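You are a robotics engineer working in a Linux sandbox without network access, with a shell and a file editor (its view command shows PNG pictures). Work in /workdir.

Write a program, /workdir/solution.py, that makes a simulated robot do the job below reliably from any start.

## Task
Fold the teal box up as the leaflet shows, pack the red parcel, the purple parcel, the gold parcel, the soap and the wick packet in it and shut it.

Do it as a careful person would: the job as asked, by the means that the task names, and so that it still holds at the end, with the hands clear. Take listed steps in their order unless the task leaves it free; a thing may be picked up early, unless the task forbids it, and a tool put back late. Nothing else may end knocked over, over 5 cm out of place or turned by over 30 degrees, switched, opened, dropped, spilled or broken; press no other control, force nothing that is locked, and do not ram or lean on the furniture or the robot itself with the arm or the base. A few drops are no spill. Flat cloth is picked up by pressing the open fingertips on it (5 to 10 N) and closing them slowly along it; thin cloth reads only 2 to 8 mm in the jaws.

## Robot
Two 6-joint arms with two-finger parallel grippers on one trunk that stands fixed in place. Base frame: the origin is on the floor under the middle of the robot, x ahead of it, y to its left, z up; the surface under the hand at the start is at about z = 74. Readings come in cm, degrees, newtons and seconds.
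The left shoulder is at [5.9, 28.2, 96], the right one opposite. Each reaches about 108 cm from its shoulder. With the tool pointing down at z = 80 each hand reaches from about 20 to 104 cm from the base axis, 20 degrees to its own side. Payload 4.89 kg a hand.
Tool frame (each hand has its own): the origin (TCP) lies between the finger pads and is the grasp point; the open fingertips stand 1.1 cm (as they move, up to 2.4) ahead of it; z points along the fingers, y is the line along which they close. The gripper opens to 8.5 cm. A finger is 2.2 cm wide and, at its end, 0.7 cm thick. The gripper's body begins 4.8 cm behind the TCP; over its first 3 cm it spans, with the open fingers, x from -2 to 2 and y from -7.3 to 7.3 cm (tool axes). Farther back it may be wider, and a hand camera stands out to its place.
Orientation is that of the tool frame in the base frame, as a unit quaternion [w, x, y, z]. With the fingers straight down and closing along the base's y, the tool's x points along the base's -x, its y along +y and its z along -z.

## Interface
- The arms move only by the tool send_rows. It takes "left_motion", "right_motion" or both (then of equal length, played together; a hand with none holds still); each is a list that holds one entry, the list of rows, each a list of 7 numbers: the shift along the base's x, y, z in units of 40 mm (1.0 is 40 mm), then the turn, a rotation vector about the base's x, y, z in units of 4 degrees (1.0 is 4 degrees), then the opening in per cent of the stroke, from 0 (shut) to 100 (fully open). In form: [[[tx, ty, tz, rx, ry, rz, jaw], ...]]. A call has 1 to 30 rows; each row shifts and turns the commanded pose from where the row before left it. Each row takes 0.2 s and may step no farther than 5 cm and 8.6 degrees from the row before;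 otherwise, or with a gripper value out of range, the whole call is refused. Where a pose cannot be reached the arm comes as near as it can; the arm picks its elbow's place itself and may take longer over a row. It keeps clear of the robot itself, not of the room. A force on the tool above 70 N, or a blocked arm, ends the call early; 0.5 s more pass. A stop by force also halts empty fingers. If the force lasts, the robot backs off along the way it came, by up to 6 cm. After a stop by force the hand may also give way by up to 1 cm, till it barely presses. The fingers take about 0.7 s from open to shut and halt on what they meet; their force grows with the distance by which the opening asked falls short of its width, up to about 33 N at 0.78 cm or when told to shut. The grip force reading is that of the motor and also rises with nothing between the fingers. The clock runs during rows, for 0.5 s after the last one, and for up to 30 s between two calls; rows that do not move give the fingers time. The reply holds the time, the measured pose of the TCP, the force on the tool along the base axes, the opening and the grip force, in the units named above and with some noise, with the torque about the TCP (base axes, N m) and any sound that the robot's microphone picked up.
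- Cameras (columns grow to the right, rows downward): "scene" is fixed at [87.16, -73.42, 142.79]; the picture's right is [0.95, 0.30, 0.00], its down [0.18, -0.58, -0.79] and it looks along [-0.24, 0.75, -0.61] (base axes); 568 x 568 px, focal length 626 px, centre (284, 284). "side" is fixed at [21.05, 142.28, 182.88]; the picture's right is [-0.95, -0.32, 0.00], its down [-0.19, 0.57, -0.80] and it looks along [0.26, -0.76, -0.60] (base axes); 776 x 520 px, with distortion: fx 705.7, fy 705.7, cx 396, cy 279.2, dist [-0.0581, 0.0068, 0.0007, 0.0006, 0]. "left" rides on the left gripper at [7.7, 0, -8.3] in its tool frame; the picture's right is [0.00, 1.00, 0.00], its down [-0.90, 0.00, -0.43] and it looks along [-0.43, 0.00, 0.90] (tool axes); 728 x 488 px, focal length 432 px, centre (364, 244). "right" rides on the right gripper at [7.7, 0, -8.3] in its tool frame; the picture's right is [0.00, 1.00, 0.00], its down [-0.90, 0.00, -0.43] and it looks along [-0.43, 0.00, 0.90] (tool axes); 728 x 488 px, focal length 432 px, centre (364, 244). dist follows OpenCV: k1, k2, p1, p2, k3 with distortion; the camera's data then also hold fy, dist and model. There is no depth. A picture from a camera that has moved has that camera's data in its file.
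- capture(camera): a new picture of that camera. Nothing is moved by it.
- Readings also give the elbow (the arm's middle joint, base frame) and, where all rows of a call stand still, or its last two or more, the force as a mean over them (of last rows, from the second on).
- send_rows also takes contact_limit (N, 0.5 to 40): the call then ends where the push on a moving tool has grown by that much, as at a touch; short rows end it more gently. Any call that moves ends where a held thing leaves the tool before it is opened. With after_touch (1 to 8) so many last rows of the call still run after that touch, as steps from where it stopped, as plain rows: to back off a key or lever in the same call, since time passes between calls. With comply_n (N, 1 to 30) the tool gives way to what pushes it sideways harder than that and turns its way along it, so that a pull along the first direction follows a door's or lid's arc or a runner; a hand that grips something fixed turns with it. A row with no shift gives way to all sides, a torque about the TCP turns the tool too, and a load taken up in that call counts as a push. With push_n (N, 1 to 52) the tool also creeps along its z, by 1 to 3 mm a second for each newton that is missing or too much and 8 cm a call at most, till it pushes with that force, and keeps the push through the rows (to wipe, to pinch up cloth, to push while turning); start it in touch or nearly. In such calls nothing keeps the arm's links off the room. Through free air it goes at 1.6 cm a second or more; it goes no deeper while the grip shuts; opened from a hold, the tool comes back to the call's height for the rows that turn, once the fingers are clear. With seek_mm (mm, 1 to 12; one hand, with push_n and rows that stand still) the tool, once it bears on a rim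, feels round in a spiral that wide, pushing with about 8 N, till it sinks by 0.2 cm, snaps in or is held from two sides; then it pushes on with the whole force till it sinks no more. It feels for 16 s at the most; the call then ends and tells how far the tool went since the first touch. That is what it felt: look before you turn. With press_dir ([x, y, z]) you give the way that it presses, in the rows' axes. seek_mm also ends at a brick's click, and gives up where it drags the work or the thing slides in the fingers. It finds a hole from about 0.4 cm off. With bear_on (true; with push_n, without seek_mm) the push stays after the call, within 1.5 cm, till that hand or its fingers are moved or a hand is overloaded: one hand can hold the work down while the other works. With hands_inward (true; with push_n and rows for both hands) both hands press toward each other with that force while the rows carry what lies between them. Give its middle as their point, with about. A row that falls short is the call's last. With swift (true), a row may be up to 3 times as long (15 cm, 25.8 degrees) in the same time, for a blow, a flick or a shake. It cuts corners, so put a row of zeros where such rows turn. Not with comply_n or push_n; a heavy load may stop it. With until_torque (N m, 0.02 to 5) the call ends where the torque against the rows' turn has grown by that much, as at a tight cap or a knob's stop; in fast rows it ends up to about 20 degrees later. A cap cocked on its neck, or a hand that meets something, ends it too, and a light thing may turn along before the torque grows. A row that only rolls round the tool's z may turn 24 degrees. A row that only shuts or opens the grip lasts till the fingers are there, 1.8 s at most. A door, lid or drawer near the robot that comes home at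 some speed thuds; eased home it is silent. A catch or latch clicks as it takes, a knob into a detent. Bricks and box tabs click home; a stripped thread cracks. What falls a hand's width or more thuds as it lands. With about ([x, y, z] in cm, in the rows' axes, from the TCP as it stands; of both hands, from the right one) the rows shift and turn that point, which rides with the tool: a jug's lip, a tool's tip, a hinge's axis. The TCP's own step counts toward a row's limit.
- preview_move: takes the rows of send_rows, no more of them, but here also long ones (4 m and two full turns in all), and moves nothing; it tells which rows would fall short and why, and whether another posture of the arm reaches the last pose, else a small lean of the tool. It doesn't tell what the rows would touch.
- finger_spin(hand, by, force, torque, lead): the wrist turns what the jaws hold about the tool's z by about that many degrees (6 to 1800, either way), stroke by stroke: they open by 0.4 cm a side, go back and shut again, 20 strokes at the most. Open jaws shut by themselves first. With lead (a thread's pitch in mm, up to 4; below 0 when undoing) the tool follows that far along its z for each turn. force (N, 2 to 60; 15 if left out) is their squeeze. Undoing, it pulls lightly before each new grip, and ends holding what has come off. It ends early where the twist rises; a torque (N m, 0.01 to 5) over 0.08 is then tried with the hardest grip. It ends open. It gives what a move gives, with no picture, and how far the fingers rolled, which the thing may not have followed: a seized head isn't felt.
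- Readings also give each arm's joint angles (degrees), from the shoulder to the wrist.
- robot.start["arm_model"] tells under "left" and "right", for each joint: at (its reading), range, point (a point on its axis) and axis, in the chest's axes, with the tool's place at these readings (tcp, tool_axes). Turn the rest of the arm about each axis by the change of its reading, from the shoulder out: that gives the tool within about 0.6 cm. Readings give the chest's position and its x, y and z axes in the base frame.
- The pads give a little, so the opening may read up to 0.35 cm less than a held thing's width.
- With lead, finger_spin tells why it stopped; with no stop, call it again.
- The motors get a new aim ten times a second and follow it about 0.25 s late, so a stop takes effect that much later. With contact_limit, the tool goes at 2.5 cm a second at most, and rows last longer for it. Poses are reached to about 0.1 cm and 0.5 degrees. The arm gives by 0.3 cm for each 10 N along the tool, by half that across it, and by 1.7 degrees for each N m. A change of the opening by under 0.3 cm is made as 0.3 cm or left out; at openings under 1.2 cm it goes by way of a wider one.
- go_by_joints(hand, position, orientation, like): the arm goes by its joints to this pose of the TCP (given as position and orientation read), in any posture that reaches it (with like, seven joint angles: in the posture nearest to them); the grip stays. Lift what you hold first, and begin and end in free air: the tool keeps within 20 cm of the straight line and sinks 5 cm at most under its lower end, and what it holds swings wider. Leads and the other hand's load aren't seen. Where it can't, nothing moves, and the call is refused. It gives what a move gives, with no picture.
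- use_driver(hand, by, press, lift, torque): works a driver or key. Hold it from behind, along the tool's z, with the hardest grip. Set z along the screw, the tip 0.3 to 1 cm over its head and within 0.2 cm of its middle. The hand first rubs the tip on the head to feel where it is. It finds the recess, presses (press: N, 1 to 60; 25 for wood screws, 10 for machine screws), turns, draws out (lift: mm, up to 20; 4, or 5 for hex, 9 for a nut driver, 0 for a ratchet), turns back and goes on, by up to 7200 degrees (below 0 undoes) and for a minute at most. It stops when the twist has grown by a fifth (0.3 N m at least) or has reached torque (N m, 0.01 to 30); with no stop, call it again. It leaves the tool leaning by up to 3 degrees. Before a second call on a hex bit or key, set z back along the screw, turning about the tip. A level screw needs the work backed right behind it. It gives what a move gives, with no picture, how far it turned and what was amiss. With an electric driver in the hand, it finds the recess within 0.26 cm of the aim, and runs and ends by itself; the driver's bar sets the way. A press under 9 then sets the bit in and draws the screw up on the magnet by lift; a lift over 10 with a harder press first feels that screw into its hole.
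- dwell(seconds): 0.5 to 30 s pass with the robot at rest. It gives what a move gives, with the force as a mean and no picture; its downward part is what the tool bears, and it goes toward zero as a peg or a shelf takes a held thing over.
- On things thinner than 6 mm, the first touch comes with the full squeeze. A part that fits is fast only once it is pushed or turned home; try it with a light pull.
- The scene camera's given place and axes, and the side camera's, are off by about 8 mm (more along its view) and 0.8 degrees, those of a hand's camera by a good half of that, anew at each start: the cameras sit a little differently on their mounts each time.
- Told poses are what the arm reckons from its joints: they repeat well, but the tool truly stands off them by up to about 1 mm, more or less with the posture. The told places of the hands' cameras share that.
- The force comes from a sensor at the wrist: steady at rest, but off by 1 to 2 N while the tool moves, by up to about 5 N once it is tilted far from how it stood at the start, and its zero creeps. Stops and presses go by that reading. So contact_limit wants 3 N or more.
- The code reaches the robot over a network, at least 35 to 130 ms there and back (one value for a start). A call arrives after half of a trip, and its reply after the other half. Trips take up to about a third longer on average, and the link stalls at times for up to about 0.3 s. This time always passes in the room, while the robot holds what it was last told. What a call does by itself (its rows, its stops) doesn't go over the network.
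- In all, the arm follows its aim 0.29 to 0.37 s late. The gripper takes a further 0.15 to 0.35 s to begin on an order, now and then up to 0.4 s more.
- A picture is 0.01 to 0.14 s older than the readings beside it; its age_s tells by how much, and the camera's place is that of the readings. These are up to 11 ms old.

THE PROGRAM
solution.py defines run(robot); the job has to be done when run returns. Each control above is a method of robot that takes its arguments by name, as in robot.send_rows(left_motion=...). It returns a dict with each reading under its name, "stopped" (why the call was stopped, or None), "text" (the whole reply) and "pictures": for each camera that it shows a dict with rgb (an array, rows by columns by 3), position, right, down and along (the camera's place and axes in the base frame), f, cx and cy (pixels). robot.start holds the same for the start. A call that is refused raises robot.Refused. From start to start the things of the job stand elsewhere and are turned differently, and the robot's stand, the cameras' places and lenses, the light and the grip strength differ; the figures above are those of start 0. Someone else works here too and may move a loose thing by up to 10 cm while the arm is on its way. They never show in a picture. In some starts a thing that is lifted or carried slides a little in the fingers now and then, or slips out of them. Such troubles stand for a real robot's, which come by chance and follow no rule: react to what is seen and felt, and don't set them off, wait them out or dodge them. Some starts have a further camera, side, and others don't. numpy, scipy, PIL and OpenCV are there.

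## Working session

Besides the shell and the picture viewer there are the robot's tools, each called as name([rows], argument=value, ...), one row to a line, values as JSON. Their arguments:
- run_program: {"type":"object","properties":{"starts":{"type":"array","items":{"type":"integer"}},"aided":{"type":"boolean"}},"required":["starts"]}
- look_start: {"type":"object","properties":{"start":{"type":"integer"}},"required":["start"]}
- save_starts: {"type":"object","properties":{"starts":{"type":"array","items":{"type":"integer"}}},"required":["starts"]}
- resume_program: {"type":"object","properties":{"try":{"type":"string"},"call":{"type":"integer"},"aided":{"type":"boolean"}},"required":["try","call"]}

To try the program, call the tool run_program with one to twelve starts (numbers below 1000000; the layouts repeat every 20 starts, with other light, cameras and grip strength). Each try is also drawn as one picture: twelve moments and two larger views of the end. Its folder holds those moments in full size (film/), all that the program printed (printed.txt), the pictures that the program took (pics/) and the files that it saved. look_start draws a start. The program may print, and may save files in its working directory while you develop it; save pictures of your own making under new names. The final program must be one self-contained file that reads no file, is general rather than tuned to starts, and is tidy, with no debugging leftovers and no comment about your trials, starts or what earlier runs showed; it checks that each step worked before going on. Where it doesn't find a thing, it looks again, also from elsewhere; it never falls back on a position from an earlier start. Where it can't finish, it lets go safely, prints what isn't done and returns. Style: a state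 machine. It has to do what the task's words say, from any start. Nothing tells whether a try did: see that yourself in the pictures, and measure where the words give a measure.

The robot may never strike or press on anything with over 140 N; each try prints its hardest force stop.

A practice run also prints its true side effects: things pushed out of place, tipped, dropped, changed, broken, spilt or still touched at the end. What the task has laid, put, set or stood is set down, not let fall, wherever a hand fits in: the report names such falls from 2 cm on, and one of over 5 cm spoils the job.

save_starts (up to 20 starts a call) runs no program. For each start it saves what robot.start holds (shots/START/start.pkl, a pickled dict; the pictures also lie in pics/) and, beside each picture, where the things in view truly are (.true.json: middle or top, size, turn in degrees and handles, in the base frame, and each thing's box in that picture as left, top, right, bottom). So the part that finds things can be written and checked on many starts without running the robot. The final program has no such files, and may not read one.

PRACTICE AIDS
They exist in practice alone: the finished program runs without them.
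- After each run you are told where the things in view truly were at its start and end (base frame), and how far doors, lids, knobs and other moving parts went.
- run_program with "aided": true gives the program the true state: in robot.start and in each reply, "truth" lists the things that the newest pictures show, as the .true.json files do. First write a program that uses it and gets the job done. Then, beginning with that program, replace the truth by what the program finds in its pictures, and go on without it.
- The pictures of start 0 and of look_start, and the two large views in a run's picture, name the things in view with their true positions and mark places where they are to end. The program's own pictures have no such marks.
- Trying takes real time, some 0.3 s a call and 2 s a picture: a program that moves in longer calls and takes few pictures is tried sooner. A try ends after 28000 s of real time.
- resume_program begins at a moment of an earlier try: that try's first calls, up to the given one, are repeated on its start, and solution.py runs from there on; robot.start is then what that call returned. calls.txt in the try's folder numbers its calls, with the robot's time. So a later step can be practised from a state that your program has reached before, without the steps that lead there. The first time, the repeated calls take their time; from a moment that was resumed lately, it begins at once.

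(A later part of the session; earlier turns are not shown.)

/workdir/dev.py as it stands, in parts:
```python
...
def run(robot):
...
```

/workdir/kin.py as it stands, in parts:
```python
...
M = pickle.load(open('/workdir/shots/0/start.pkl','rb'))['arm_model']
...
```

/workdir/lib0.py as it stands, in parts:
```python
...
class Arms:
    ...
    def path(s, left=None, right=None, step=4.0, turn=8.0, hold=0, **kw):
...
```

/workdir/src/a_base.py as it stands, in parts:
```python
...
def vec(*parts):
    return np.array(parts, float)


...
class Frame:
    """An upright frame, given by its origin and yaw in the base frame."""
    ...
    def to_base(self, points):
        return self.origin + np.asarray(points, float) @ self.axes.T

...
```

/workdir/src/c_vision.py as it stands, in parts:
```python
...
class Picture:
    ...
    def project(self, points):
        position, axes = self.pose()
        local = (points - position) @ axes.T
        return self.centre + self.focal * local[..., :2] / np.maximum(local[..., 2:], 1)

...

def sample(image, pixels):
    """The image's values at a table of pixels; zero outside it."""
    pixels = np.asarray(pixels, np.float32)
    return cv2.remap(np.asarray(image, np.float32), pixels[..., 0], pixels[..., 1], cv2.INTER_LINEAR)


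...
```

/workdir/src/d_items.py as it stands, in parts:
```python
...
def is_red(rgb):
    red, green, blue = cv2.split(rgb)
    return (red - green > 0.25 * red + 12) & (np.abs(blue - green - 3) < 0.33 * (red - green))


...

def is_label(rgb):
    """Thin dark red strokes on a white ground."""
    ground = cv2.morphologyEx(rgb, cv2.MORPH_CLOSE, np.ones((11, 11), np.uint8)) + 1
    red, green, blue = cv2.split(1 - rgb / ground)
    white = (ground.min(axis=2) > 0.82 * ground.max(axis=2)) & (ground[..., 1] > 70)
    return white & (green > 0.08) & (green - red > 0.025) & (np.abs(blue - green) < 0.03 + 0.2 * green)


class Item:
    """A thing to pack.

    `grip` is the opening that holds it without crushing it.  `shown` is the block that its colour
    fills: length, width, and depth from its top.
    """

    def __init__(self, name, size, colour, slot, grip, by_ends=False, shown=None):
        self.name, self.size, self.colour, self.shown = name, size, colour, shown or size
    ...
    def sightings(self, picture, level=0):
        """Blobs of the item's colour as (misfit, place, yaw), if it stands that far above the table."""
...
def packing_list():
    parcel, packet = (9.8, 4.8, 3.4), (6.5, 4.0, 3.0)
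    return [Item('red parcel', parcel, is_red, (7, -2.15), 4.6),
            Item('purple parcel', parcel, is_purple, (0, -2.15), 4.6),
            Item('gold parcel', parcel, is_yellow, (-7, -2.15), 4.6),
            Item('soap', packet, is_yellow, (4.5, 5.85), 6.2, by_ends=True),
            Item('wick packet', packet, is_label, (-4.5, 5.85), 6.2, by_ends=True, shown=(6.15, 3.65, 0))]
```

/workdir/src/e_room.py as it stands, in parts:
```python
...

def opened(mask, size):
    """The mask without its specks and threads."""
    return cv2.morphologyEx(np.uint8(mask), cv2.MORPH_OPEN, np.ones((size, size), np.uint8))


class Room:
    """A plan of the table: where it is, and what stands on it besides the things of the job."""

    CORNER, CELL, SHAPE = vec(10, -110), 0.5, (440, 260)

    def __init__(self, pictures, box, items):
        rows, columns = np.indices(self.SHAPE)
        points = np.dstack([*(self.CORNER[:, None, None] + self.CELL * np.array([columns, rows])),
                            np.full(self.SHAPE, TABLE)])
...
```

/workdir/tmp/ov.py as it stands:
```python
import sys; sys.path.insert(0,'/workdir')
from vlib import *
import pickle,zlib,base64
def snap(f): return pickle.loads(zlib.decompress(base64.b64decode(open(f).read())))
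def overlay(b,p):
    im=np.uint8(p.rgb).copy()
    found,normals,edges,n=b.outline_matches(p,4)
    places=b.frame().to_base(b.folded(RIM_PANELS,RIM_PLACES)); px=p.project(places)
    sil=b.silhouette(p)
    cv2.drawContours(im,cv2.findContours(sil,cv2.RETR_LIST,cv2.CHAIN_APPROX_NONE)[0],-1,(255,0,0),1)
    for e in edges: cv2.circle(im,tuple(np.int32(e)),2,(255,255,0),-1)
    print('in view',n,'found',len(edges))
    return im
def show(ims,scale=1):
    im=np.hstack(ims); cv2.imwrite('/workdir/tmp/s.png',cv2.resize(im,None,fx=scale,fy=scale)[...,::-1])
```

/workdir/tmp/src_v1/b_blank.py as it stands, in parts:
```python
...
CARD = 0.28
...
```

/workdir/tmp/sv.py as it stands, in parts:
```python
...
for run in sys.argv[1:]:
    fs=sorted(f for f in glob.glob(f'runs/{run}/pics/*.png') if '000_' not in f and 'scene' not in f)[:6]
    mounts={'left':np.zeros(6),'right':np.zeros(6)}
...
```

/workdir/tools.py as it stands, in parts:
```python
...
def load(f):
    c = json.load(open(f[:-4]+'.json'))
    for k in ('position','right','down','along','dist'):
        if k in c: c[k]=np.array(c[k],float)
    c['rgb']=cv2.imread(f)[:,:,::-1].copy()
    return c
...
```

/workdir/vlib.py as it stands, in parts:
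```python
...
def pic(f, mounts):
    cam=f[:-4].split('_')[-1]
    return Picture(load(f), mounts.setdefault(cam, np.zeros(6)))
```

View /workdir/tmp/s.png

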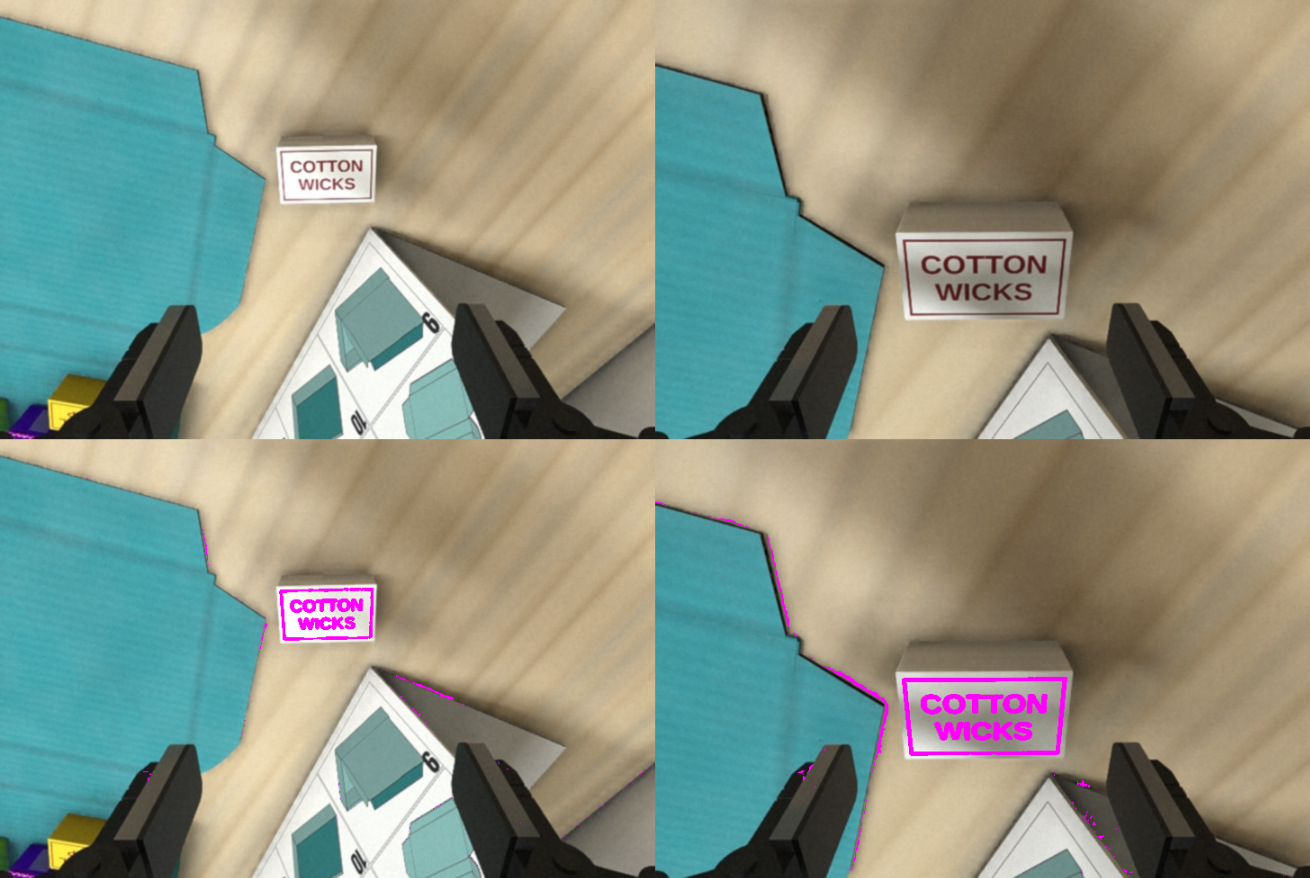

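```bash
cd /workdir; cat vlib.py; cat runs/057_start83/calls.txt | head -5; ls runs/057_start83 | tr '\n' ' '; ls runs/057_start83/pics | head -12 | tr '\n' ' '; python3 -c "
import json; print(json.load(open('runs/057_start83/pics/'+sorted(__import__('os').listdir('runs/057_start83/pics'))[12].split('.')[0]+'.json')))"; ls shots | tr '\n' ' '
```

```text
import glob, json, cv2, numpy as np, sys
np.set_printoptions(precision=2, suppress=True, linewidth=200)
for f in sorted(glob.glob('/workdir/src/[a-y]_*.py')):
    exec(compile(open(f).read(), f, 'exec'))
from tools import load
from kin import layouts
def pic(f, mounts):
    cam=f[:-4].split('_')[-1]
    return Picture(load(f), mounts.setdefault(cam, np.zeros(6)))
1 3.1 s send_rows
2 3.2 s capture
3 3.4 s capture
4 10.1 s send_rows
5 10.1 s capture
calls.txt film film.png pics printed.txt snap_106.txt snap_120.txt snap_128.txt snap_143.txt snap_157.txt snap_171.txt snap_185.txt snap_199.txt snap_236.txt snap_259.txt snap_47.txt snap_61.txt snap_80.txt snap_85.txt snap_9.txt solution.py 000_left.json 000_left.png 000_right.json 000_right.png 000_scene.json 000_scene.png 000_side.json 000_side.png 002_left.json 002_left.png 003_right.json 003_right.png {'position': [66.09, 29.7, 118.89], 'right': [0.9989, -0.0482, -0.0029], 'down': [-0.047, -0.9836, 0.1742], 'along': [-0.0113, -0.1738, -0.9848], 'f': 432.5, 'cx': 364.0, 'cy': 244.0, 'age_s': 0.037}
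0 1 10 11 12 13 14 15 16 17 18 19 2 3 4 5 6 7 8 9 
```

```bash
cd /workdir; cat > tmp/wk.py <<'E'
import sys; sys.path.insert(0,'/workdir/tmp')
from ov import *
import os
from multiprocessing import Pool
def label2(rgb):
    ground = cv2.morphologyEx(rgb, cv2.MORPH_CLOSE, np.ones((11, 11), np.uint8)) + 1
    red, green, blue = cv2.split(1 - rgb / ground)
    white = (ground.min(axis=2) > 0.82 * ground.max(axis=2)) & (ground[..., 1] > 70)
    return white & (green > 0.08) & (green - red > 0.025) & (red > 0.3*green) & (np.abs(blue - green) < 0.03 + 0.2 * green)
def one(run):
    snaps=sorted(glob.glob(run+'/snap_*.txt'),key=lambda f:int(f.split('_')[-1][:-4]))
    if not snaps: return ''
    ds=[snap(s) for s in snaps]; d=ds[0]
    w0=d['items'][4][0]; out=run[5:]+': '
    last=ds[-1]; slot=Frame((last['box']['x'],last['box']['y'],74),last['box']['yaw']).to_base(vec(-4.5,5.85,0))
    for f in sorted(glob.glob(run+'/pics/*.png')):
        if '000_' in f or 'scene' in f or 'side' in f: continue
        c=json.load(open(f[:-4]+'.json')); pos,al=np.array(c['position']),np.array(c['along'])
        for w,tag in ((w0,''),(slot,'s')):
            dv=w+Z*3-pos; dist=np.linalg.norm(dv)
            if dist<33 and dv@al/dist>0.975 and (tag or int(f.split('/')[-1][:3])>150) and abs(np.array(c['right'])[2])<0.3 and (not tag or (29<dist<31.5 and 'left' in f)):
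                p=pic(f,d['mounts']); res=[]
                for col in (is_label,label2):
                    it=packing_list()[4]; it.colour=col
                    s=[x for x in it.sightings(p,CARD*bool(tag)) if np.linalg.norm(x[1]-w)<12]
                    res.append(min(s,key=lambda x:x[0]) if s else None)
                if any(r is not None for r in res):
                    out+=f"[{f.split('/')[-1][:3]}{tag} d{dist:.0f} "+'|'.join(f"{r[0]:.2f},{np.linalg.norm((r[1]-w)[:2]):.1f}" if r else '-' for r in res)+'] '
    return out
runs=[r for r in sorted(glob.glob('runs/0*')) if int(r[5:8]) in (42,43,44,46) or int(r[5:8])>=57]
with Pool(4) as P:
    for o in P.map(one,runs): print(o[:330])
E
python3 tmp/wk.py; nproc
```

```text
042_start42: [230 d25 0.03,0.0|0.03,0.0] [232 d14 0.03,0.0|0.03,0.0] 
043_start42: [243 d26 0.03,0.1|0.03,0.1] 
044_start47: 
044_start50: [236 d25 0.02,0.2|0.02,0.2] [238 d14 0.03,0.2|0.03,0.2] 
044_start55: [235 d25 0.03,0.1|0.03,0.1] [237 d15 0.03,0.1|0.03,0.1] 
046_start60: [307 d25 0.03,0.1|0.03,0.1] [309 d14 0.29,0.7|0.29,0.7] 
046_start63: 
046_start64: [278 d25 0.03,0.1|0.03,0.1] [280 d14 0.17,0.4|0.17,0.4] 
046_start65: 
046_start66: [259 d25 0.09,0.6|0.09,0.6] [261 d14 0.03,0.6|0.03,0.6] 
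046_start67: 
057_start83: [228 d25 0.03,0.1|0.03,0.1] [230 d14 0.27,0.8|0.27,0.9] 
057_start85: [234 d25 0.03,0.1|0.03,0.1] [236 d14 0.18,0.5|0.18,0.5] 
057_start87: [252 d25 0.03,0.2|0.03,0.2] [254 d14 0.54,1.4|0.08,0.2] [256 d25 0.03,0.2|0.03,0.2] [258 d14 0.56,1.3|0.09,0.2] [260 d25 0.02,0.2|0.02,0.2] [262 d15 0.57,1.3|0.08,0.2] [264 d25 0.03,0.2|0.03,0.2] [266 d14 0.56,1.3|0.08,0.2] [268 d25 0.03,0.2|0.03,0.2] [270 d14 0.53,1.3|0.09,0.2] [275 d25 0.03,0.2|0.03,0.2] [277 d15 
057_start88: [222 d25 0.03,0.3|0.03,0.3] [224 d15 0.13,0.6|0.13,0.6] 
057_start89: [233 d25 0.02,0.4|0.02,0.4] [235 d14 0.03,0.5|0.03,0.5] 
057_start91: [231 d25 0.02,0.2|0.02,0.2] [233 d14 0.03,0.2|0.03,0.2] 
2
```

```bash
cd /workdir; python3 - <<'E'
import sys; sys.path.insert(0,'/workdir/tmp')
from ov import *
ims=[]
for f in ('046_start60/pics/309','046_start64/pics/280','057_start83/pics/230','057_start85/pics/236','057_start88/pics/224'):
    p=pic(f'runs/{f}_left.png',{})
    m=np.uint8(p.rgb).copy(); a=m[190:420,230:500].copy(); m[is_label(p.rgb)]=(255,0,255); ims.append(np.vstack([a,m[190:420,230:500]]))
show(ims,1)
E
```

```text
(no output)
```

View /workdir/tmp/s.png

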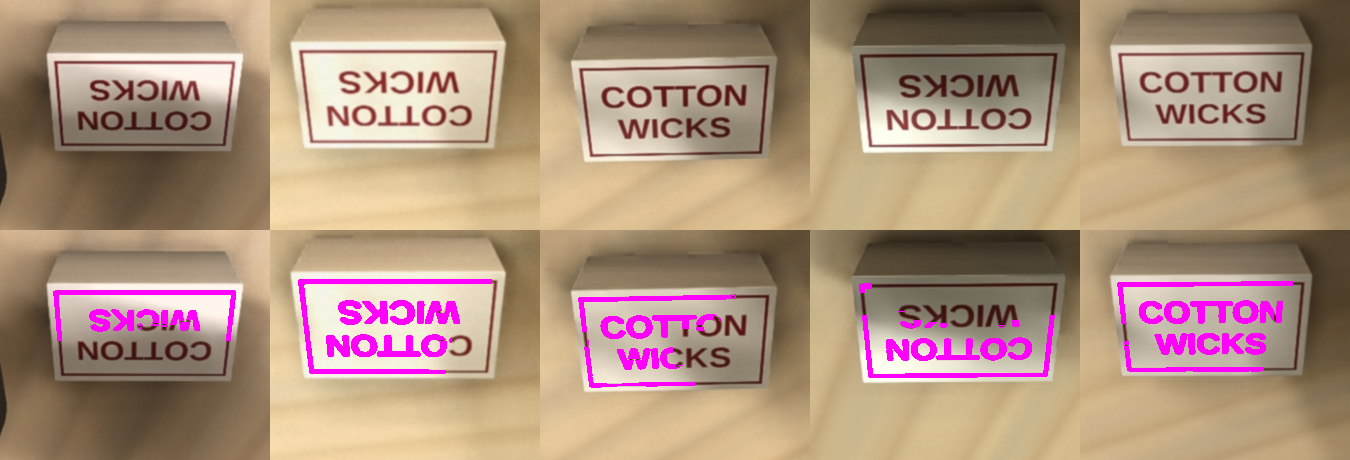

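```bash
cd /workdir; python3 - <<'E'
s=open('tmp/wk.py').read()
a=s.index('    white = (ground.min'); b=s.index('def one(')
s=s[:a]+'''    white = ground.min(axis=2) > np.maximum(0.55, 0.88 - 0.7 * green) * ground.max(axis=2)
    stroke = (green > 0.08) & (green * ground[..., 1] > 10) & (red > 0.3 * green)
    return white & stroke & (green - red > 0.025) & (np.abs(blue - green) < 0.03 + 0.2 * green)
'''+s[b:]
s=s.replace("    return out\n",'''    fs=sorted(f for f in glob.glob(f'{run}/pics/*.png') if '000_' not in f and 'scene' not in f)[:6]
    ps=[pic(f,d['mounts']) for f in fs]; pre=''
    for col in (is_label,label2):
        it=packing_list()[4]; it.colour=col
        s=[x for p in ps for x in it.sightings(p)]
        good=[x[0] for x in s if np.linalg.norm(x[1]-w0)<2]; bad=[x[0] for x in s if np.linalg.norm(x[1]-w0)>=2]
        pre+=f'{np.round(sorted(good),2)} bad{min(bad,default=9):.2f} '
    return pre+out
''').replace('o[:330]','o[:220]')
open('tmp/wk.py','w').write(s)
E
python3 tmp/wk.py
```

```text
[0.46 0.49] bad9.00 [0.44 0.46] bad0.57 042_start42: [126s d31 -|2.26,9.6] [148s d31 -|1.77,9.2] [230 d25 0.03,0.0|0.03,0.1] [232 d14 0.03,0.0|0.03,0.0] 
[0.03] bad9.00 [0.08] bad0.80 043_start42: [243 d26 0.03,0.1|0.08,0.2] 
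[0.02 0.1  0.38] bad0.34 [0.02 0.1  0.38] bad0.43 044_start47: 
[0.03 0.31] bad6.92 [0.18 0.31] bad7.06 044_start50: [236 d25 0.02,0.2|0.02,0.2] [238 d14 0.03,0.2|0.03,0.2] 
[0.01 0.06] bad0.52 [0.08 0.12] bad0.38 044_start55: [123s d31 -|3.70,9.6] [130s d31 -|3.55,9.6] [145s d31 -|2.10,9.5] [217s d30 -|3.71,9.4] [235 d25 0.03,0.1|0.04,0.1] [237 d15 0.03,0.1|0.03,0.1] 
[0.03 0.03] bad8.26 [0.03 0.13] bad0.50 046_start60: [307 d25 0.03,0.1|0.03,0.1] [309 d14 0.29,0.7|0.03,0.1] 
[0.03 0.14 0.42] bad3.90 [0.14 0.42 0.47] bad0.59 046_start63: [122s d31 -|0.97,10.5] 
[0.02 0.02 0.02] bad4.98 [0.02 0.02 0.02] bad0.28 046_start64: [278 d25 0.03,0.1|0.12,0.2] [280 d14 0.17,0.4|0.04,0.2] 
[0.02 0.18] bad2.77 [0.02 0.2 ] bad0.45 046_start65: [213s d30 -|1.37,11.9] 
[0.34 0.39] bad3.35 [0.34 0.39] bad0.23 046_start66: [259 d25 0.09,0.6|0.08,0.6] [261 d14 0.03,0.6|0.20,0.7] 
[0.04 0.04 0.11] bad0.41 [0.04 0.12 0.15] bad10.60 046_start67: 
[0.02 0.02 0.02] bad4.50 [0.02 0.06 0.5 ] bad0.40 057_start83: [228 d25 0.03,0.1|0.14,0.4] [230 d14 0.27,0.8|0.03,0.2] 
[0.03 0.03] bad9.00 [0.03 0.06] bad0.65 057_start85: [118s d31 -|3.10,10.1] [125s d31 -|3.11,10.1] [140s d31 -|0.42,7.7] [216s d30 -|2.18,8.6] [234 d25 0.03,0.1|0.10,0.3] [236 d14 0.18,0.5|0.03,0.1] 
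[0.05 0.09 0.1 ] bad9.94 [0.05 0.1  0.17] bad0.47 057_start87: [252 d25 0.03,0.2|0.03,0.2] [254 d14 0.54,1.4|0.58,8.3] [256 d25 0.03,0.2|0.12,0.3] [258 d14 0.56,1.3|0.35,0.6] [260 d25 0.02,0.2|0.03,0.2] [262 d15 0.57,1.3
[0.02 0.49] bad4.13 [0.02 0.49] bad0.28 057_start88: [222 d25 0.03,0.3|0.12,0.4] [224 d15 0.13,0.6|0.03,0.3] 
[0.26] bad6.34 [0.26] bad0.43 057_start89: [233 d25 0.02,0.4|0.02,0.4] [235 d14 0.03,0.5|0.03,0.5] 
[0.03 0.1  0.18] bad0.37 [0.12 0.26 0.3 ] bad0.13 057_start91: [117s d31 -|0.60,8.9] [231 d25 0.02,0.2|0.12,0.3] [233 d14 0.03,0.2|0.03,0.2] 
```

```bash
cd /workdir; python3 - <<'E'
s=open('tmp/wk.py').read()
a=s.index('    white = ground.min'); b=s.index('def one(')
s=s[:a]+'''    paleness = ground.min(axis=2) / ground.max(axis=2)
    faint = (green > 0.08) & (red > 0.3 * green) & (green - red > 0.025) & (np.abs(blue - green) < 0.03 + 0.2 * green)
    return faint & (paleness > 0.82) & (ground[..., 1] > 70) | is_red(rgb) & (paleness > 0.55)
'''+s[b:]
open('tmp/wk.py','w').write(s)
E
python3 tmp/wk.py
```

```text
[0.46 0.49] bad9.00 [0.46 0.49] bad9.00 042_start42: [230 d25 0.03,0.0|0.03,0.0] [232 d14 0.03,0.0|0.03,0.0] 
[0.03] bad9.00 [0.03] bad9.00 043_start42: [243 d26 0.03,0.1|0.03,0.1] 
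[0.02 0.1  0.38] bad0.34 [0.02 0.1  0.38] bad0.35 044_start47: 
[0.03 0.31] bad6.92 [0.03 0.31] bad6.95 044_start50: [236 d25 0.02,0.2|0.02,0.2] [238 d14 0.03,0.2|0.03,0.2] 
[0.01 0.06] bad0.52 [0.01 0.06] bad0.56 044_start55: [235 d25 0.03,0.1|0.03,0.1] [237 d15 0.03,0.1|0.03,0.1] 
[0.03 0.03] bad8.26 [0.03 0.03] bad8.35 046_start60: [307 d25 0.03,0.1|0.03,0.1] [309 d14 0.29,0.7|0.03,0.0] 
[0.03 0.14 0.42] bad3.90 [0.03 0.14 0.42] bad0.38 046_start63: 
[0.02 0.02 0.02] bad4.98 [0.02 0.02 0.02] bad0.41 046_start64: [278 d25 0.03,0.1|0.03,0.1] [280 d14 0.17,0.4|0.11,0.3] 
[0.02 0.18] bad2.77 [0.02 0.18] bad2.76 046_start65: 
[0.34 0.39] bad3.35 [0.34 0.39] bad0.76 046_start66: [259 d25 0.09,0.6|0.09,0.6] [261 d14 0.03,0.6|0.03,0.6] 
[0.04 0.04 0.11] bad0.41 [0.04 0.04 0.11] bad0.33 046_start67: 
[0.02 0.02 0.02] bad4.50 [0.02 0.02 0.02] bad0.37 057_start83: [228 d25 0.03,0.1|0.03,0.1] [230 d14 0.27,0.8|0.04,0.2] 
[0.03 0.03] bad9.00 [0.03 0.03] bad9.00 057_start85: [234 d25 0.03,0.1|0.03,0.1] [236 d14 0.18,0.5|0.04,0.1] 
[0.05 0.09 0.1 ] bad9.94 [0.05 0.09 0.1 ] bad0.32 057_start87: [252 d25 0.03,0.2|0.03,0.2] [254 d14 0.54,1.4|0.08,0.2] [256 d25 0.03,0.2|0.03,0.2] [258 d14 0.56,1.3|0.09,0.2] [260 d25 0.02,0.2|0.02,0.2] [262 d15 0.57,1.3
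[0.02 0.49] bad4.13 [0.02 0.49] bad0.37 057_start88: [222 d25 0.03,0.3|0.03,0.3] [224 d15 0.13,0.6|0.05,0.4] 
[0.26] bad6.34 [0.26] bad0.78 057_start89: [233 d25 0.02,0.4|0.02,0.4] [235 d14 0.03,0.5|0.03,0.5] 
[0.03 0.1  0.18] bad0.37 [0.03 0.1  0.18] bad0.26 057_start91: [231 d25 0.02,0.2|0.02,0.2] [233 d14 0.03,0.2|0.03,0.2] 
```

```bash
cd /workdir; sed -i 's/| is_red(rgb) & (paleness > 0.55)/| is_red(rgb) \& (green > 0.25) \& (paleness > 0.55)/' tmp/wk.py; python3 tmp/wk.py | cut -c1-170
```

```text
[0.46 0.49] bad9.00 [0.46 0.49] bad9.00 042_start42: [230 d25 0.03,0.0|0.03,0.0] [232 d14 0.03,0.0|0.03,0.0] 
[0.03] bad9.00 [0.03] bad9.00 043_start42: [243 d26 0.03,0.1|0.03,0.1] 
[0.02 0.1  0.38] bad0.34 [0.02 0.1  0.38] bad0.36 044_start47: 
[0.03 0.31] bad6.92 [0.03 0.31] bad6.95 044_start50: [236 d25 0.02,0.2|0.02,0.2] [238 d14 0.03,0.2|0.03,0.2] 
[0.01 0.06] bad0.52 [0.01 0.06] bad0.58 044_start55: [235 d25 0.03,0.1|0.03,0.1] [237 d15 0.03,0.1|0.03,0.1] 
[0.03 0.03] bad8.26 [0.03 0.03] bad8.35 046_start60: [307 d25 0.03,0.1|0.03,0.1] [309 d14 0.29,0.7|0.03,0.0] 
[0.03 0.14 0.42] bad3.90 [0.03 0.14 0.42] bad0.38 046_start63: 
[0.02 0.02 0.02] bad4.98 [0.02 0.02 0.02] bad0.42 046_start64: [278 d25 0.03,0.1|0.03,0.1] [280 d14 0.17,0.4|0.11,0.3] 
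[0.02 0.18] bad2.77 [0.02 0.18] bad2.76 046_start65: 
[0.34 0.39] bad3.35 [0.34 0.39] bad0.71 046_start66: [259 d25 0.09,0.6|0.09,0.6] [261 d14 0.03,0.6|0.03,0.6] 
[0.04 0.04 0.11] bad0.41 [0.04 0.04 0.11] bad0.33 046_start67: 
[0.02 0.02 0.02] bad4.50 [0.02 0.02 0.02] bad0.35 057_start83: [228 d25 0.03,0.1|0.03,0.1] [230 d14 0.27,0.8|0.04,0.2] 
[0.03 0.03] bad9.00 [0.03 0.03] bad9.00 057_start85: [234 d25 0.03,0.1|0.03,0.1] [236 d14 0.18,0.5|0.04,0.1] 
[0.05 0.09 0.1 ] bad9.94 [0.05 0.09 0.1 ] bad0.32 057_start87: [252 d25 0.03,0.2|0.03,0.2] [254 d14 0.54,1.4|0.08,0.2] [256 d25 0.03,0.2|0.03,0.2] [258 d14 0.56,1.3|0.09,
[0.02 0.49] bad4.13 [0.02 0.49] bad0.42 057_start88: [222 d25 0.03,0.3|0.03,0.3] [224 d15 0.13,0.6|0.05,0.4] 
[0.26] bad6.34 [0.26] bad0.77 057_start89: [233 d25 0.02,0.4|0.02,0.4] [235 d14 0.03,0.5|0.03,0.5] 
[0.03 0.1  0.18] bad0.37 [0.03 0.1  0.18] bad0.25 057_start91: [231 d25 0.02,0.2|0.02,0.2] [233 d14 0.03,0.2|0.03,0.2] 
```

```bash
cd /workdir; python3 - <<'E'
import sys; sys.path.insert(0,'/workdir/tmp')
from ov import *
src=open('tmp/wk.py').read(); exec(src[src.index('def label2'):src.index('def one(')])
ims=[]
for run in ('057_start91','057_start87','057_start83','046_start64','046_start66','042_start42','057_start89'):
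    d=snap(f'runs/{run}/snap_'+str(min(int(f.split('_')[-1][:-4]) for f in glob.glob(f'runs/{run}/snap_*')))+'.txt'); w0=d['items'][4][0]
    fs=sorted(f for f in glob.glob(f'runs/{run}/pics/*.png') if '000_' not in f and 'scene' not in f)[:6]
    it=packing_list()[4]; it.colour=label2
    for f in fs:
        p=pic(f,d['mounts'])
        for m,pl,yaw in it.sightings(p):
            if 0.22<m<0.5:
                c=np.int32(p.project(pl+Z*3)); im=np.pad(np.uint8(p.rgb),((70,70),(70,70),(0,0))); mk=np.pad(label2(p.rgb),70)
                a=im[c[1]:c[1]+140,c[0]:c[0]+140].copy(); b=a.copy(); b[mk[c[1]:c[1]+140,c[0]:c[0]+140]]=(255,0,255)
                cv2.putText(a,f'{m:.2f}',(2,14),0,0.5,(0,255,0),1); ims.append(np.vstack([a,b]))
show(ims,1)
E
```

```text
(no output)
```

View /workdir/tmp/s.png

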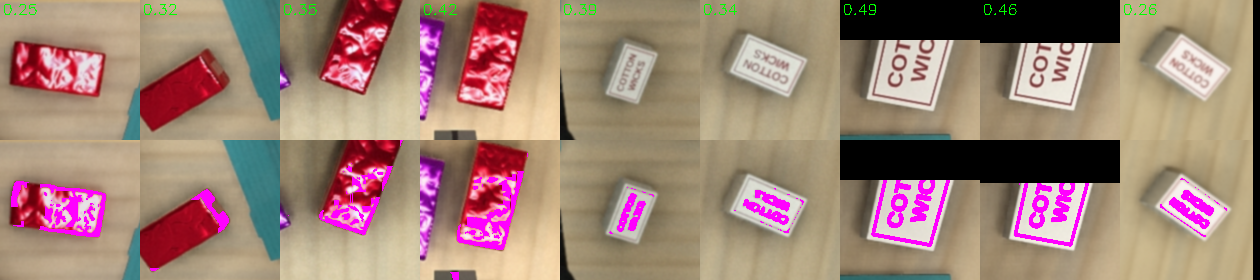

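```bash
cd /workdir; python3 - <<'E'
p='src/d_items.py'; s=open(p).read()
a=s.index('def is_label'); b=s.index('class Item')
s=s[:a]+'''def is_label(rgb):
    """Thin red strokes, faint on a white ground or strong on a shaded one, that are no part of a red patch."""
    ground = cv2.morphologyEx(rgb, cv2.MORPH_CLOSE, np.ones((11, 11), np.uint8)) + 1
    red, green, blue = cv2.split(1 - rgb / ground)
    paleness = ground.min(axis=2) / ground.max(axis=2)
    reddish = (red > 0.3 * green) & (green - red > 0.025) & (np.abs(blue - green) < 0.03 + 0.2 * green)
    faint = reddish & (green > 0.08) & (paleness > 0.82) & (ground[..., 1] > 70)
    strong = is_red(rgb) & (green > 0.25) & (paleness > 0.55)
    patches = cv2.dilate(opened(is_red(rgb), 11), np.ones((61, 61), np.uint8)) > 0
    return (faint | strong) & ~patches


'''+s[b:]
open(p,'w').write(s)
p='src/e_room.py'; s=open(p).read()
a=s.index('def opened'); b=s.index('class Room')
fn=s[a:b]; s=s[:a]+s[b:]; open(p,'w').write(s)
p='src/c_vision.py'; s=open(p).read()
s=s.replace('def sample(image',fn+'def sample(image'); open(p,'w').write(s)
E
python3 tmp/wk.py | cut -c1-150
```

```text
[0.46 0.49] bad9.00 [0.46 0.49] bad9.00 042_start42: [230 d25 0.03,0.0|0.03,0.0] [232 d14 0.03,0.0|0.03,0.0] 
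[0.03] bad9.00 [0.03] bad9.00 043_start42: [243 d26 0.03,0.1|0.03,0.1] 
[0.02 0.1  0.38] bad10.84 [0.02 0.1  0.38] bad0.36 044_start47: 
[0.03 0.31] bad9.00 [0.03 0.31] bad6.95 044_start50: [236 d25 0.02,0.2|0.02,0.2] [238 d14 0.03,0.2|0.03,0.2] 
[0.01 0.06] bad8.88 [0.01 0.06] bad0.58 044_start55: [235 d25 0.03,0.1|0.03,0.1] [237 d15 0.03,0.1|0.03,0.1] 
[0.03 0.03] bad6.41 [0.03 0.03] bad8.35 046_start60: [307 d25 0.03,0.1|0.03,0.1] [309 d14 0.03,0.0|0.03,0.0] 
[0.03 0.14 0.42] bad3.90 [0.03 0.14 0.42] bad0.38 046_start63: 
[0.02 0.02 0.02] bad4.98 [0.02 0.02 0.02] bad0.42 046_start64: [278 d25 0.03,0.1|0.03,0.1] [280 d14 0.11,0.3|0.11,0.3] 
[0.02 0.18] bad2.76 [0.02 0.18] bad2.76 046_start65: 
[0.34 0.39] bad3.35 [0.34 0.39] bad0.71 046_start66: [259 d25 0.09,0.6|0.09,0.6] [261 d14 0.03,0.6|0.03,0.6] 
[0.04 0.04 0.11] bad10.59 [0.04 0.04 0.11] bad0.33 046_start67: 
[0.02 0.02 0.02] bad4.49 [0.02 0.02 0.02] bad0.35 057_start83: [228 d25 0.03,0.1|0.03,0.1] [230 d14 0.04,0.2|0.04,0.2] 
[0.03 0.03] bad9.00 [0.03 0.03] bad9.00 057_start85: [234 d25 0.03,0.1|0.03,0.1] [236 d14 0.04,0.1|0.04,0.1] 
[0.05 0.09 0.1 ] bad9.94 [0.05 0.09 0.1 ] bad0.32 057_start87: [252 d25 0.03,0.2|0.03,0.2] [254 d14 0.08,0.2|0.08,0.2] [256 d25 0.03,0.2|0.03,0.2] [25
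[0.02 0.49] bad4.12 [0.02 0.49] bad0.42 057_start88: [222 d25 0.03,0.3|0.03,0.3] [224 d15 0.05,0.4|0.05,0.4] 
[0.26] bad9.00 [0.26] bad0.77 057_start89: [233 d25 0.02,0.4|0.02,0.4] [235 d14 0.03,0.5|0.03,0.5] 
[0.03 0.1  0.18] bad0.46 [0.03 0.1  0.18] bad0.25 057_start91: [231 d25 0.02,0.2|0.02,0.2] [233 d14 0.03,0.2|0.03,0.2] 
```

```bash
cd /workdir; cat kin.py | head -80; cat fake.py; python3 tools.py 057_start91 3 0.6 '320_scene' '317_right' '315_right'
```

```text
import numpy as np, pickle, json, glob
from scipy.spatial.transform import Rotation as Rot
M = pickle.load(open('/workdir/shots/0/start.pkl','rb'))['arm_model']
IDX=[0,1,3,4,5,6]
class Arm:
    def __init__(s,h):
        m=M[h]; s.q0=np.radians(np.array(m['at'])[IDX]); s.P=np.array(m['point'])[IDX]+[0,0,96]; s.A=np.array(m['axis'])[IDX]
        s.A/=np.linalg.norm(s.A,axis=1)[:,None]
        s.t=np.array(m['tcp'])+[0,0,96]; s.R=np.array(m['tool_axes']).T; s.rng=np.radians(np.array(m['range'])[IDX])
    def fk(s,q):
        R=np.eye(3); t=np.zeros(3); P=[];A=[];F=[]
        for i in range(6):
            P.append(R@s.P[i]+t); A.append(R@s.A[i])
            Q=Rot.from_rotvec(A[-1]*(q[i]-s.q0[i])).as_matrix()
            R=Q@R; t=Q@(t-P[-1])+P[-1]; F.append((R,t))
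        p=R@s.t+t; P=np.array(P);A=np.array(A)
        J=np.vstack([np.cross(A,p-P).T,A.T])
        return p,R@s.R,J,P,A
    def ik(s,p,R,q=None,it=60):
        q=s.q0.copy() if q is None else q.copy()
        for _ in range(it):
            p1,R1,J,_,_=s.fk(q)
            e=np.r_[p-p1,20*Rot.from_matrix(R@R1.T).as_rotvec()]
            if np.linalg.norm(e)<0.01: break
            J=J.copy(); J[3:]*=20
            d=np.linalg.solve(J.T@J+1.0*np.eye(6),J.T@e); d*=min(1,0.25/abs(d).max())
            q=np.clip(q+d,s.rng[:,0],s.rng[:,1])
        return q,np.linalg.norm(e)
ARM={h:Arm(h) for h in ('left','right')}
def layouts():
    out=[]
    for s in range(20):
        T={}
        for f in glob.glob(f'/workdir/shots/{s}/pics/*.true.json'):
            for t in json.load(open(f))['things']: T[t['name']]=t
        out.append(T)
    return out
"""offline: perfect perception, IK along all rows"""
import sys,pickle; sys.path.insert(0,'/workdir')
from vlib import *
from kin import ARM
L=layouts()
class Fake:
    class Refused(Exception): pass
    def __init__(s,n):
        s.start=pickle.load(open(f'/workdir/shots/{n}/start.pkl','rb')); s.t=0; s.tag=''; s.bad={}; s.calls=0
        s.p={};s.R={};s.q={}
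        for h in HANDS:
            s.p[h]=np.array(s.start[h+'_position']); w,x,y,z=s.start[h+'_orientation']; s.R[h]=Rotation.from_quat([x,y,z,w]).as_matrix(); s.q[h]=ARM[h].ik(s.p[h],s.R[h])[0]
    def send_rows(s,**k):
        s.calls+=1; out={'stopped':None,'text':'heard: click, click'}
        n=max(len(k[h+'_motion'][0]) for h in HANDS if h+'_motion' in k); s.t+=0.2*n+0.6
        for i in range(n):
            for h in HANDS:
                if h+'_motion' not in k: continue
                r=np.array(k[h+'_motion'][0][i]); assert np.linalg.norm(r[:3])<=1.25 and np.linalg.norm(r[3:6])<=2.15
                s.p[h]=s.p[h]+4*r[:3]; s.R[h]=Rotation.from_rotvec(4*r[3:6],degrees=True).as_matrix()@s.R[h]
                if np.abs(r[:6]).max()>1e-6:
                    s.q[h],e=ARM[h].ik(s.p[h],s.R[h],s.q[h],it=25)
                    s.elbow=max(getattr(s,'elbow',0),np.degrees(s.q[h][2]))
                    if e>0.1: s.bad[s.tag,h]=max(s.bad.get((s.tag,h),(0,))[0],round(float(e),1)),s.calls
        for h in HANDS:
            x,y,z,w=Rotation.from_matrix(s.R[h]).as_quat()
            out.update({h+'_position':list(s.p[h]),h+'_orientation':[w,x,y,z],h+'_force':[0,0,k.get('push_n',0)],h+'_grip_force':5*(k[h+'_motion'][0][-1][6]>50 if h+'_motion' in k else 0),h+'_grip_width':0})
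        return out
def go(n):
    T=L[n]; b=T['teal box']; r=Fake(n); job=Job(r); log=[]
    job.picture=lambda h:None
    def search(self,p,span,sw): self.values.update(x=b['centre'][0],y=b['centre'][1],yaw=b['yaw'])
    Box.search=search; Box.fit=lambda *a:1; Box.scan=lambda *a:None
    def spot(item,*a,**k):
        if item.place is None: item.place=vec(*T[item.name]['centre'][:2],74); item.yaw=T[item.name]['yaw']
        return True
    job.spot_item=spot
    def init(self,p,box,items):
        rows,cols=np.indices(self.SHAPE); x=10+cols*.5; y=-110+rows*.5
        self.inland=np.maximum(0,x-(b['centre'][0]-22))
        self.fixtures=(x>max(c[:,0].max() for c in box.corners())+(2 if n in (2,5,11,12,15) else 4))&(abs(y-b['centre'][1]-12)<24)
    Room.__init__=init
    Box.ear_angle=lambda s,p,n:s.values[n]*1.1
    sd=job.set_down; job.set_down=lambda h,i,p,t:(sd(h,i,p,t),setattr(i,'yaw',job.arms.frame.yaw+90*(not i.by_ends)))[0]
    dr=job.drag; job.drag=lambda *a:(log.append(f"{r.tag}:{(job.arms.frame.axes@a[3])[:2].round(0)}"),dr(*a))
    state=job.survey; ts=[]
    while state: r.tag=state.__name__; state=state(); ts.append(round(r.t))
    print(n,round(r.t),r.calls,round(r.elbow),*log,'BAD' if r.bad else '',r.bad or '')
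    return ts
if __name__=='__main__':
    for n in map(int,sys.argv[1:]) if sys.argv[1:] else range(20): ts=go(n)
    print(ts)
runs/057_start91 ['320_scene.png', '317_right.png', '315_right.png']
```

View /workdir/runs/057_start91/pics/362_scene.png

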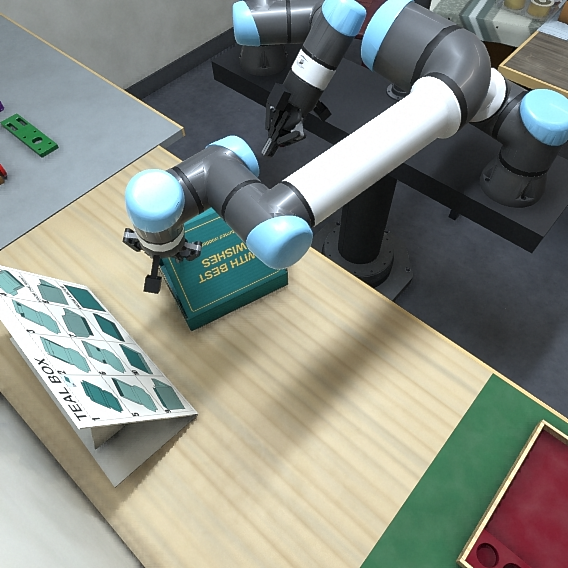

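```bash
cd /workdir; python3 - <<'E'
from kin import *
np.set_printoptions(precision=1,suppress=True,linewidth=200)
for h in ('left','right'):
    m=M[h]; print(h,{k:np.round(v,2).tolist() for k,v in m.items() if k in('at','point','axis','tcp')})
E
grep -n "^27[0-9] \|^31[5-9] " runs/057_start91/calls.txt | tr '\n' ';'; python3 -c "
import json
for n in ('315_right','317_right'): print(json.load(open('/workdir/runs/057_start91/pics/'+n+'.json')))"
```

```text
left {'at': [0.5, 11.72, 0.0, 99.47, 111.23, 89.99, 0.5], 'point': [[6.0, 42.0, 0.0], [5.88, 28.2, 0.0], [5.88, 28.2, 0.0], [14.63, 41.22, 41.61], [51.18, 40.91, 27.44], [51.07, 28.21, 27.44], [61.07, 28.12, 17.45]], 'axis': [[0.0, 0.0, -1.0], [0.01, 1.0, 0.0], [0.0, 0.0, 0.0], [0.01, 1.0, 0.0], [-0.01, -1.0, 0.0], [1.0, -0.01, 0.0], [-0.0, 0.0, 1.0]], 'tcp': [61.08, 28.12, 3.24]}
right {'at': [1.46, 3.68, 0.0, 104.15, 107.73, 90.0, 1.48], 'point': [[6.0, -42.0, 0.0], [5.65, -28.2, 0.0], [5.65, -28.2, 0.0], [8.71, -41.23, 42.41], [46.01, -40.28, 30.41], [45.69, -27.58, 30.41], [55.67, -27.33, 20.4]], 'axis': [[0.0, 0.0, 1.0], [-0.03, 1.0, 0.0], [0.0, 0.0, 0.0], [-0.03, 1.0, 0.0], [0.03, -1.0, 0.0], [-1.0, -0.03, 0.0], [-0.0, -0.0, -1.0]], 'tcp': [55.65, -27.33, 6.19]}
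270:270 723.8 s capture;271:271 726.5 s send_rows;272:272 727.5 s send_rows;273:273 727.7 s capture;274:274 729.6 s send_rows;275:275 733.9 s send_rows;276:276 734.0 s capture;277:277 737.6 s send_rows;278:278 739.9 s send_rows;279:279 742.0 s send_rows;{'position': [64.41, -14.02, 106.31], 'right': [-0.9634, 0.2681, -0.0049], 'down': [0.2401, 0.8703, 0.4299], 'along': [0.1195, 0.413, -0.9029], 'f': 432.5, 'cx': 364.0, 'cy': 244.0, 'age_s': 0.047}
{'position': [39.52, 4.23, 101.89], 'right': [0.2633, 0.9647, 0.0011], 'down': [0.4767, -0.1311, 0.8692], 'along': [0.8387, -0.2283, -0.4944], 'f': 432.5, 'cx': 364.0, 'cy': 244.0, 'age_s': 0.041}
```

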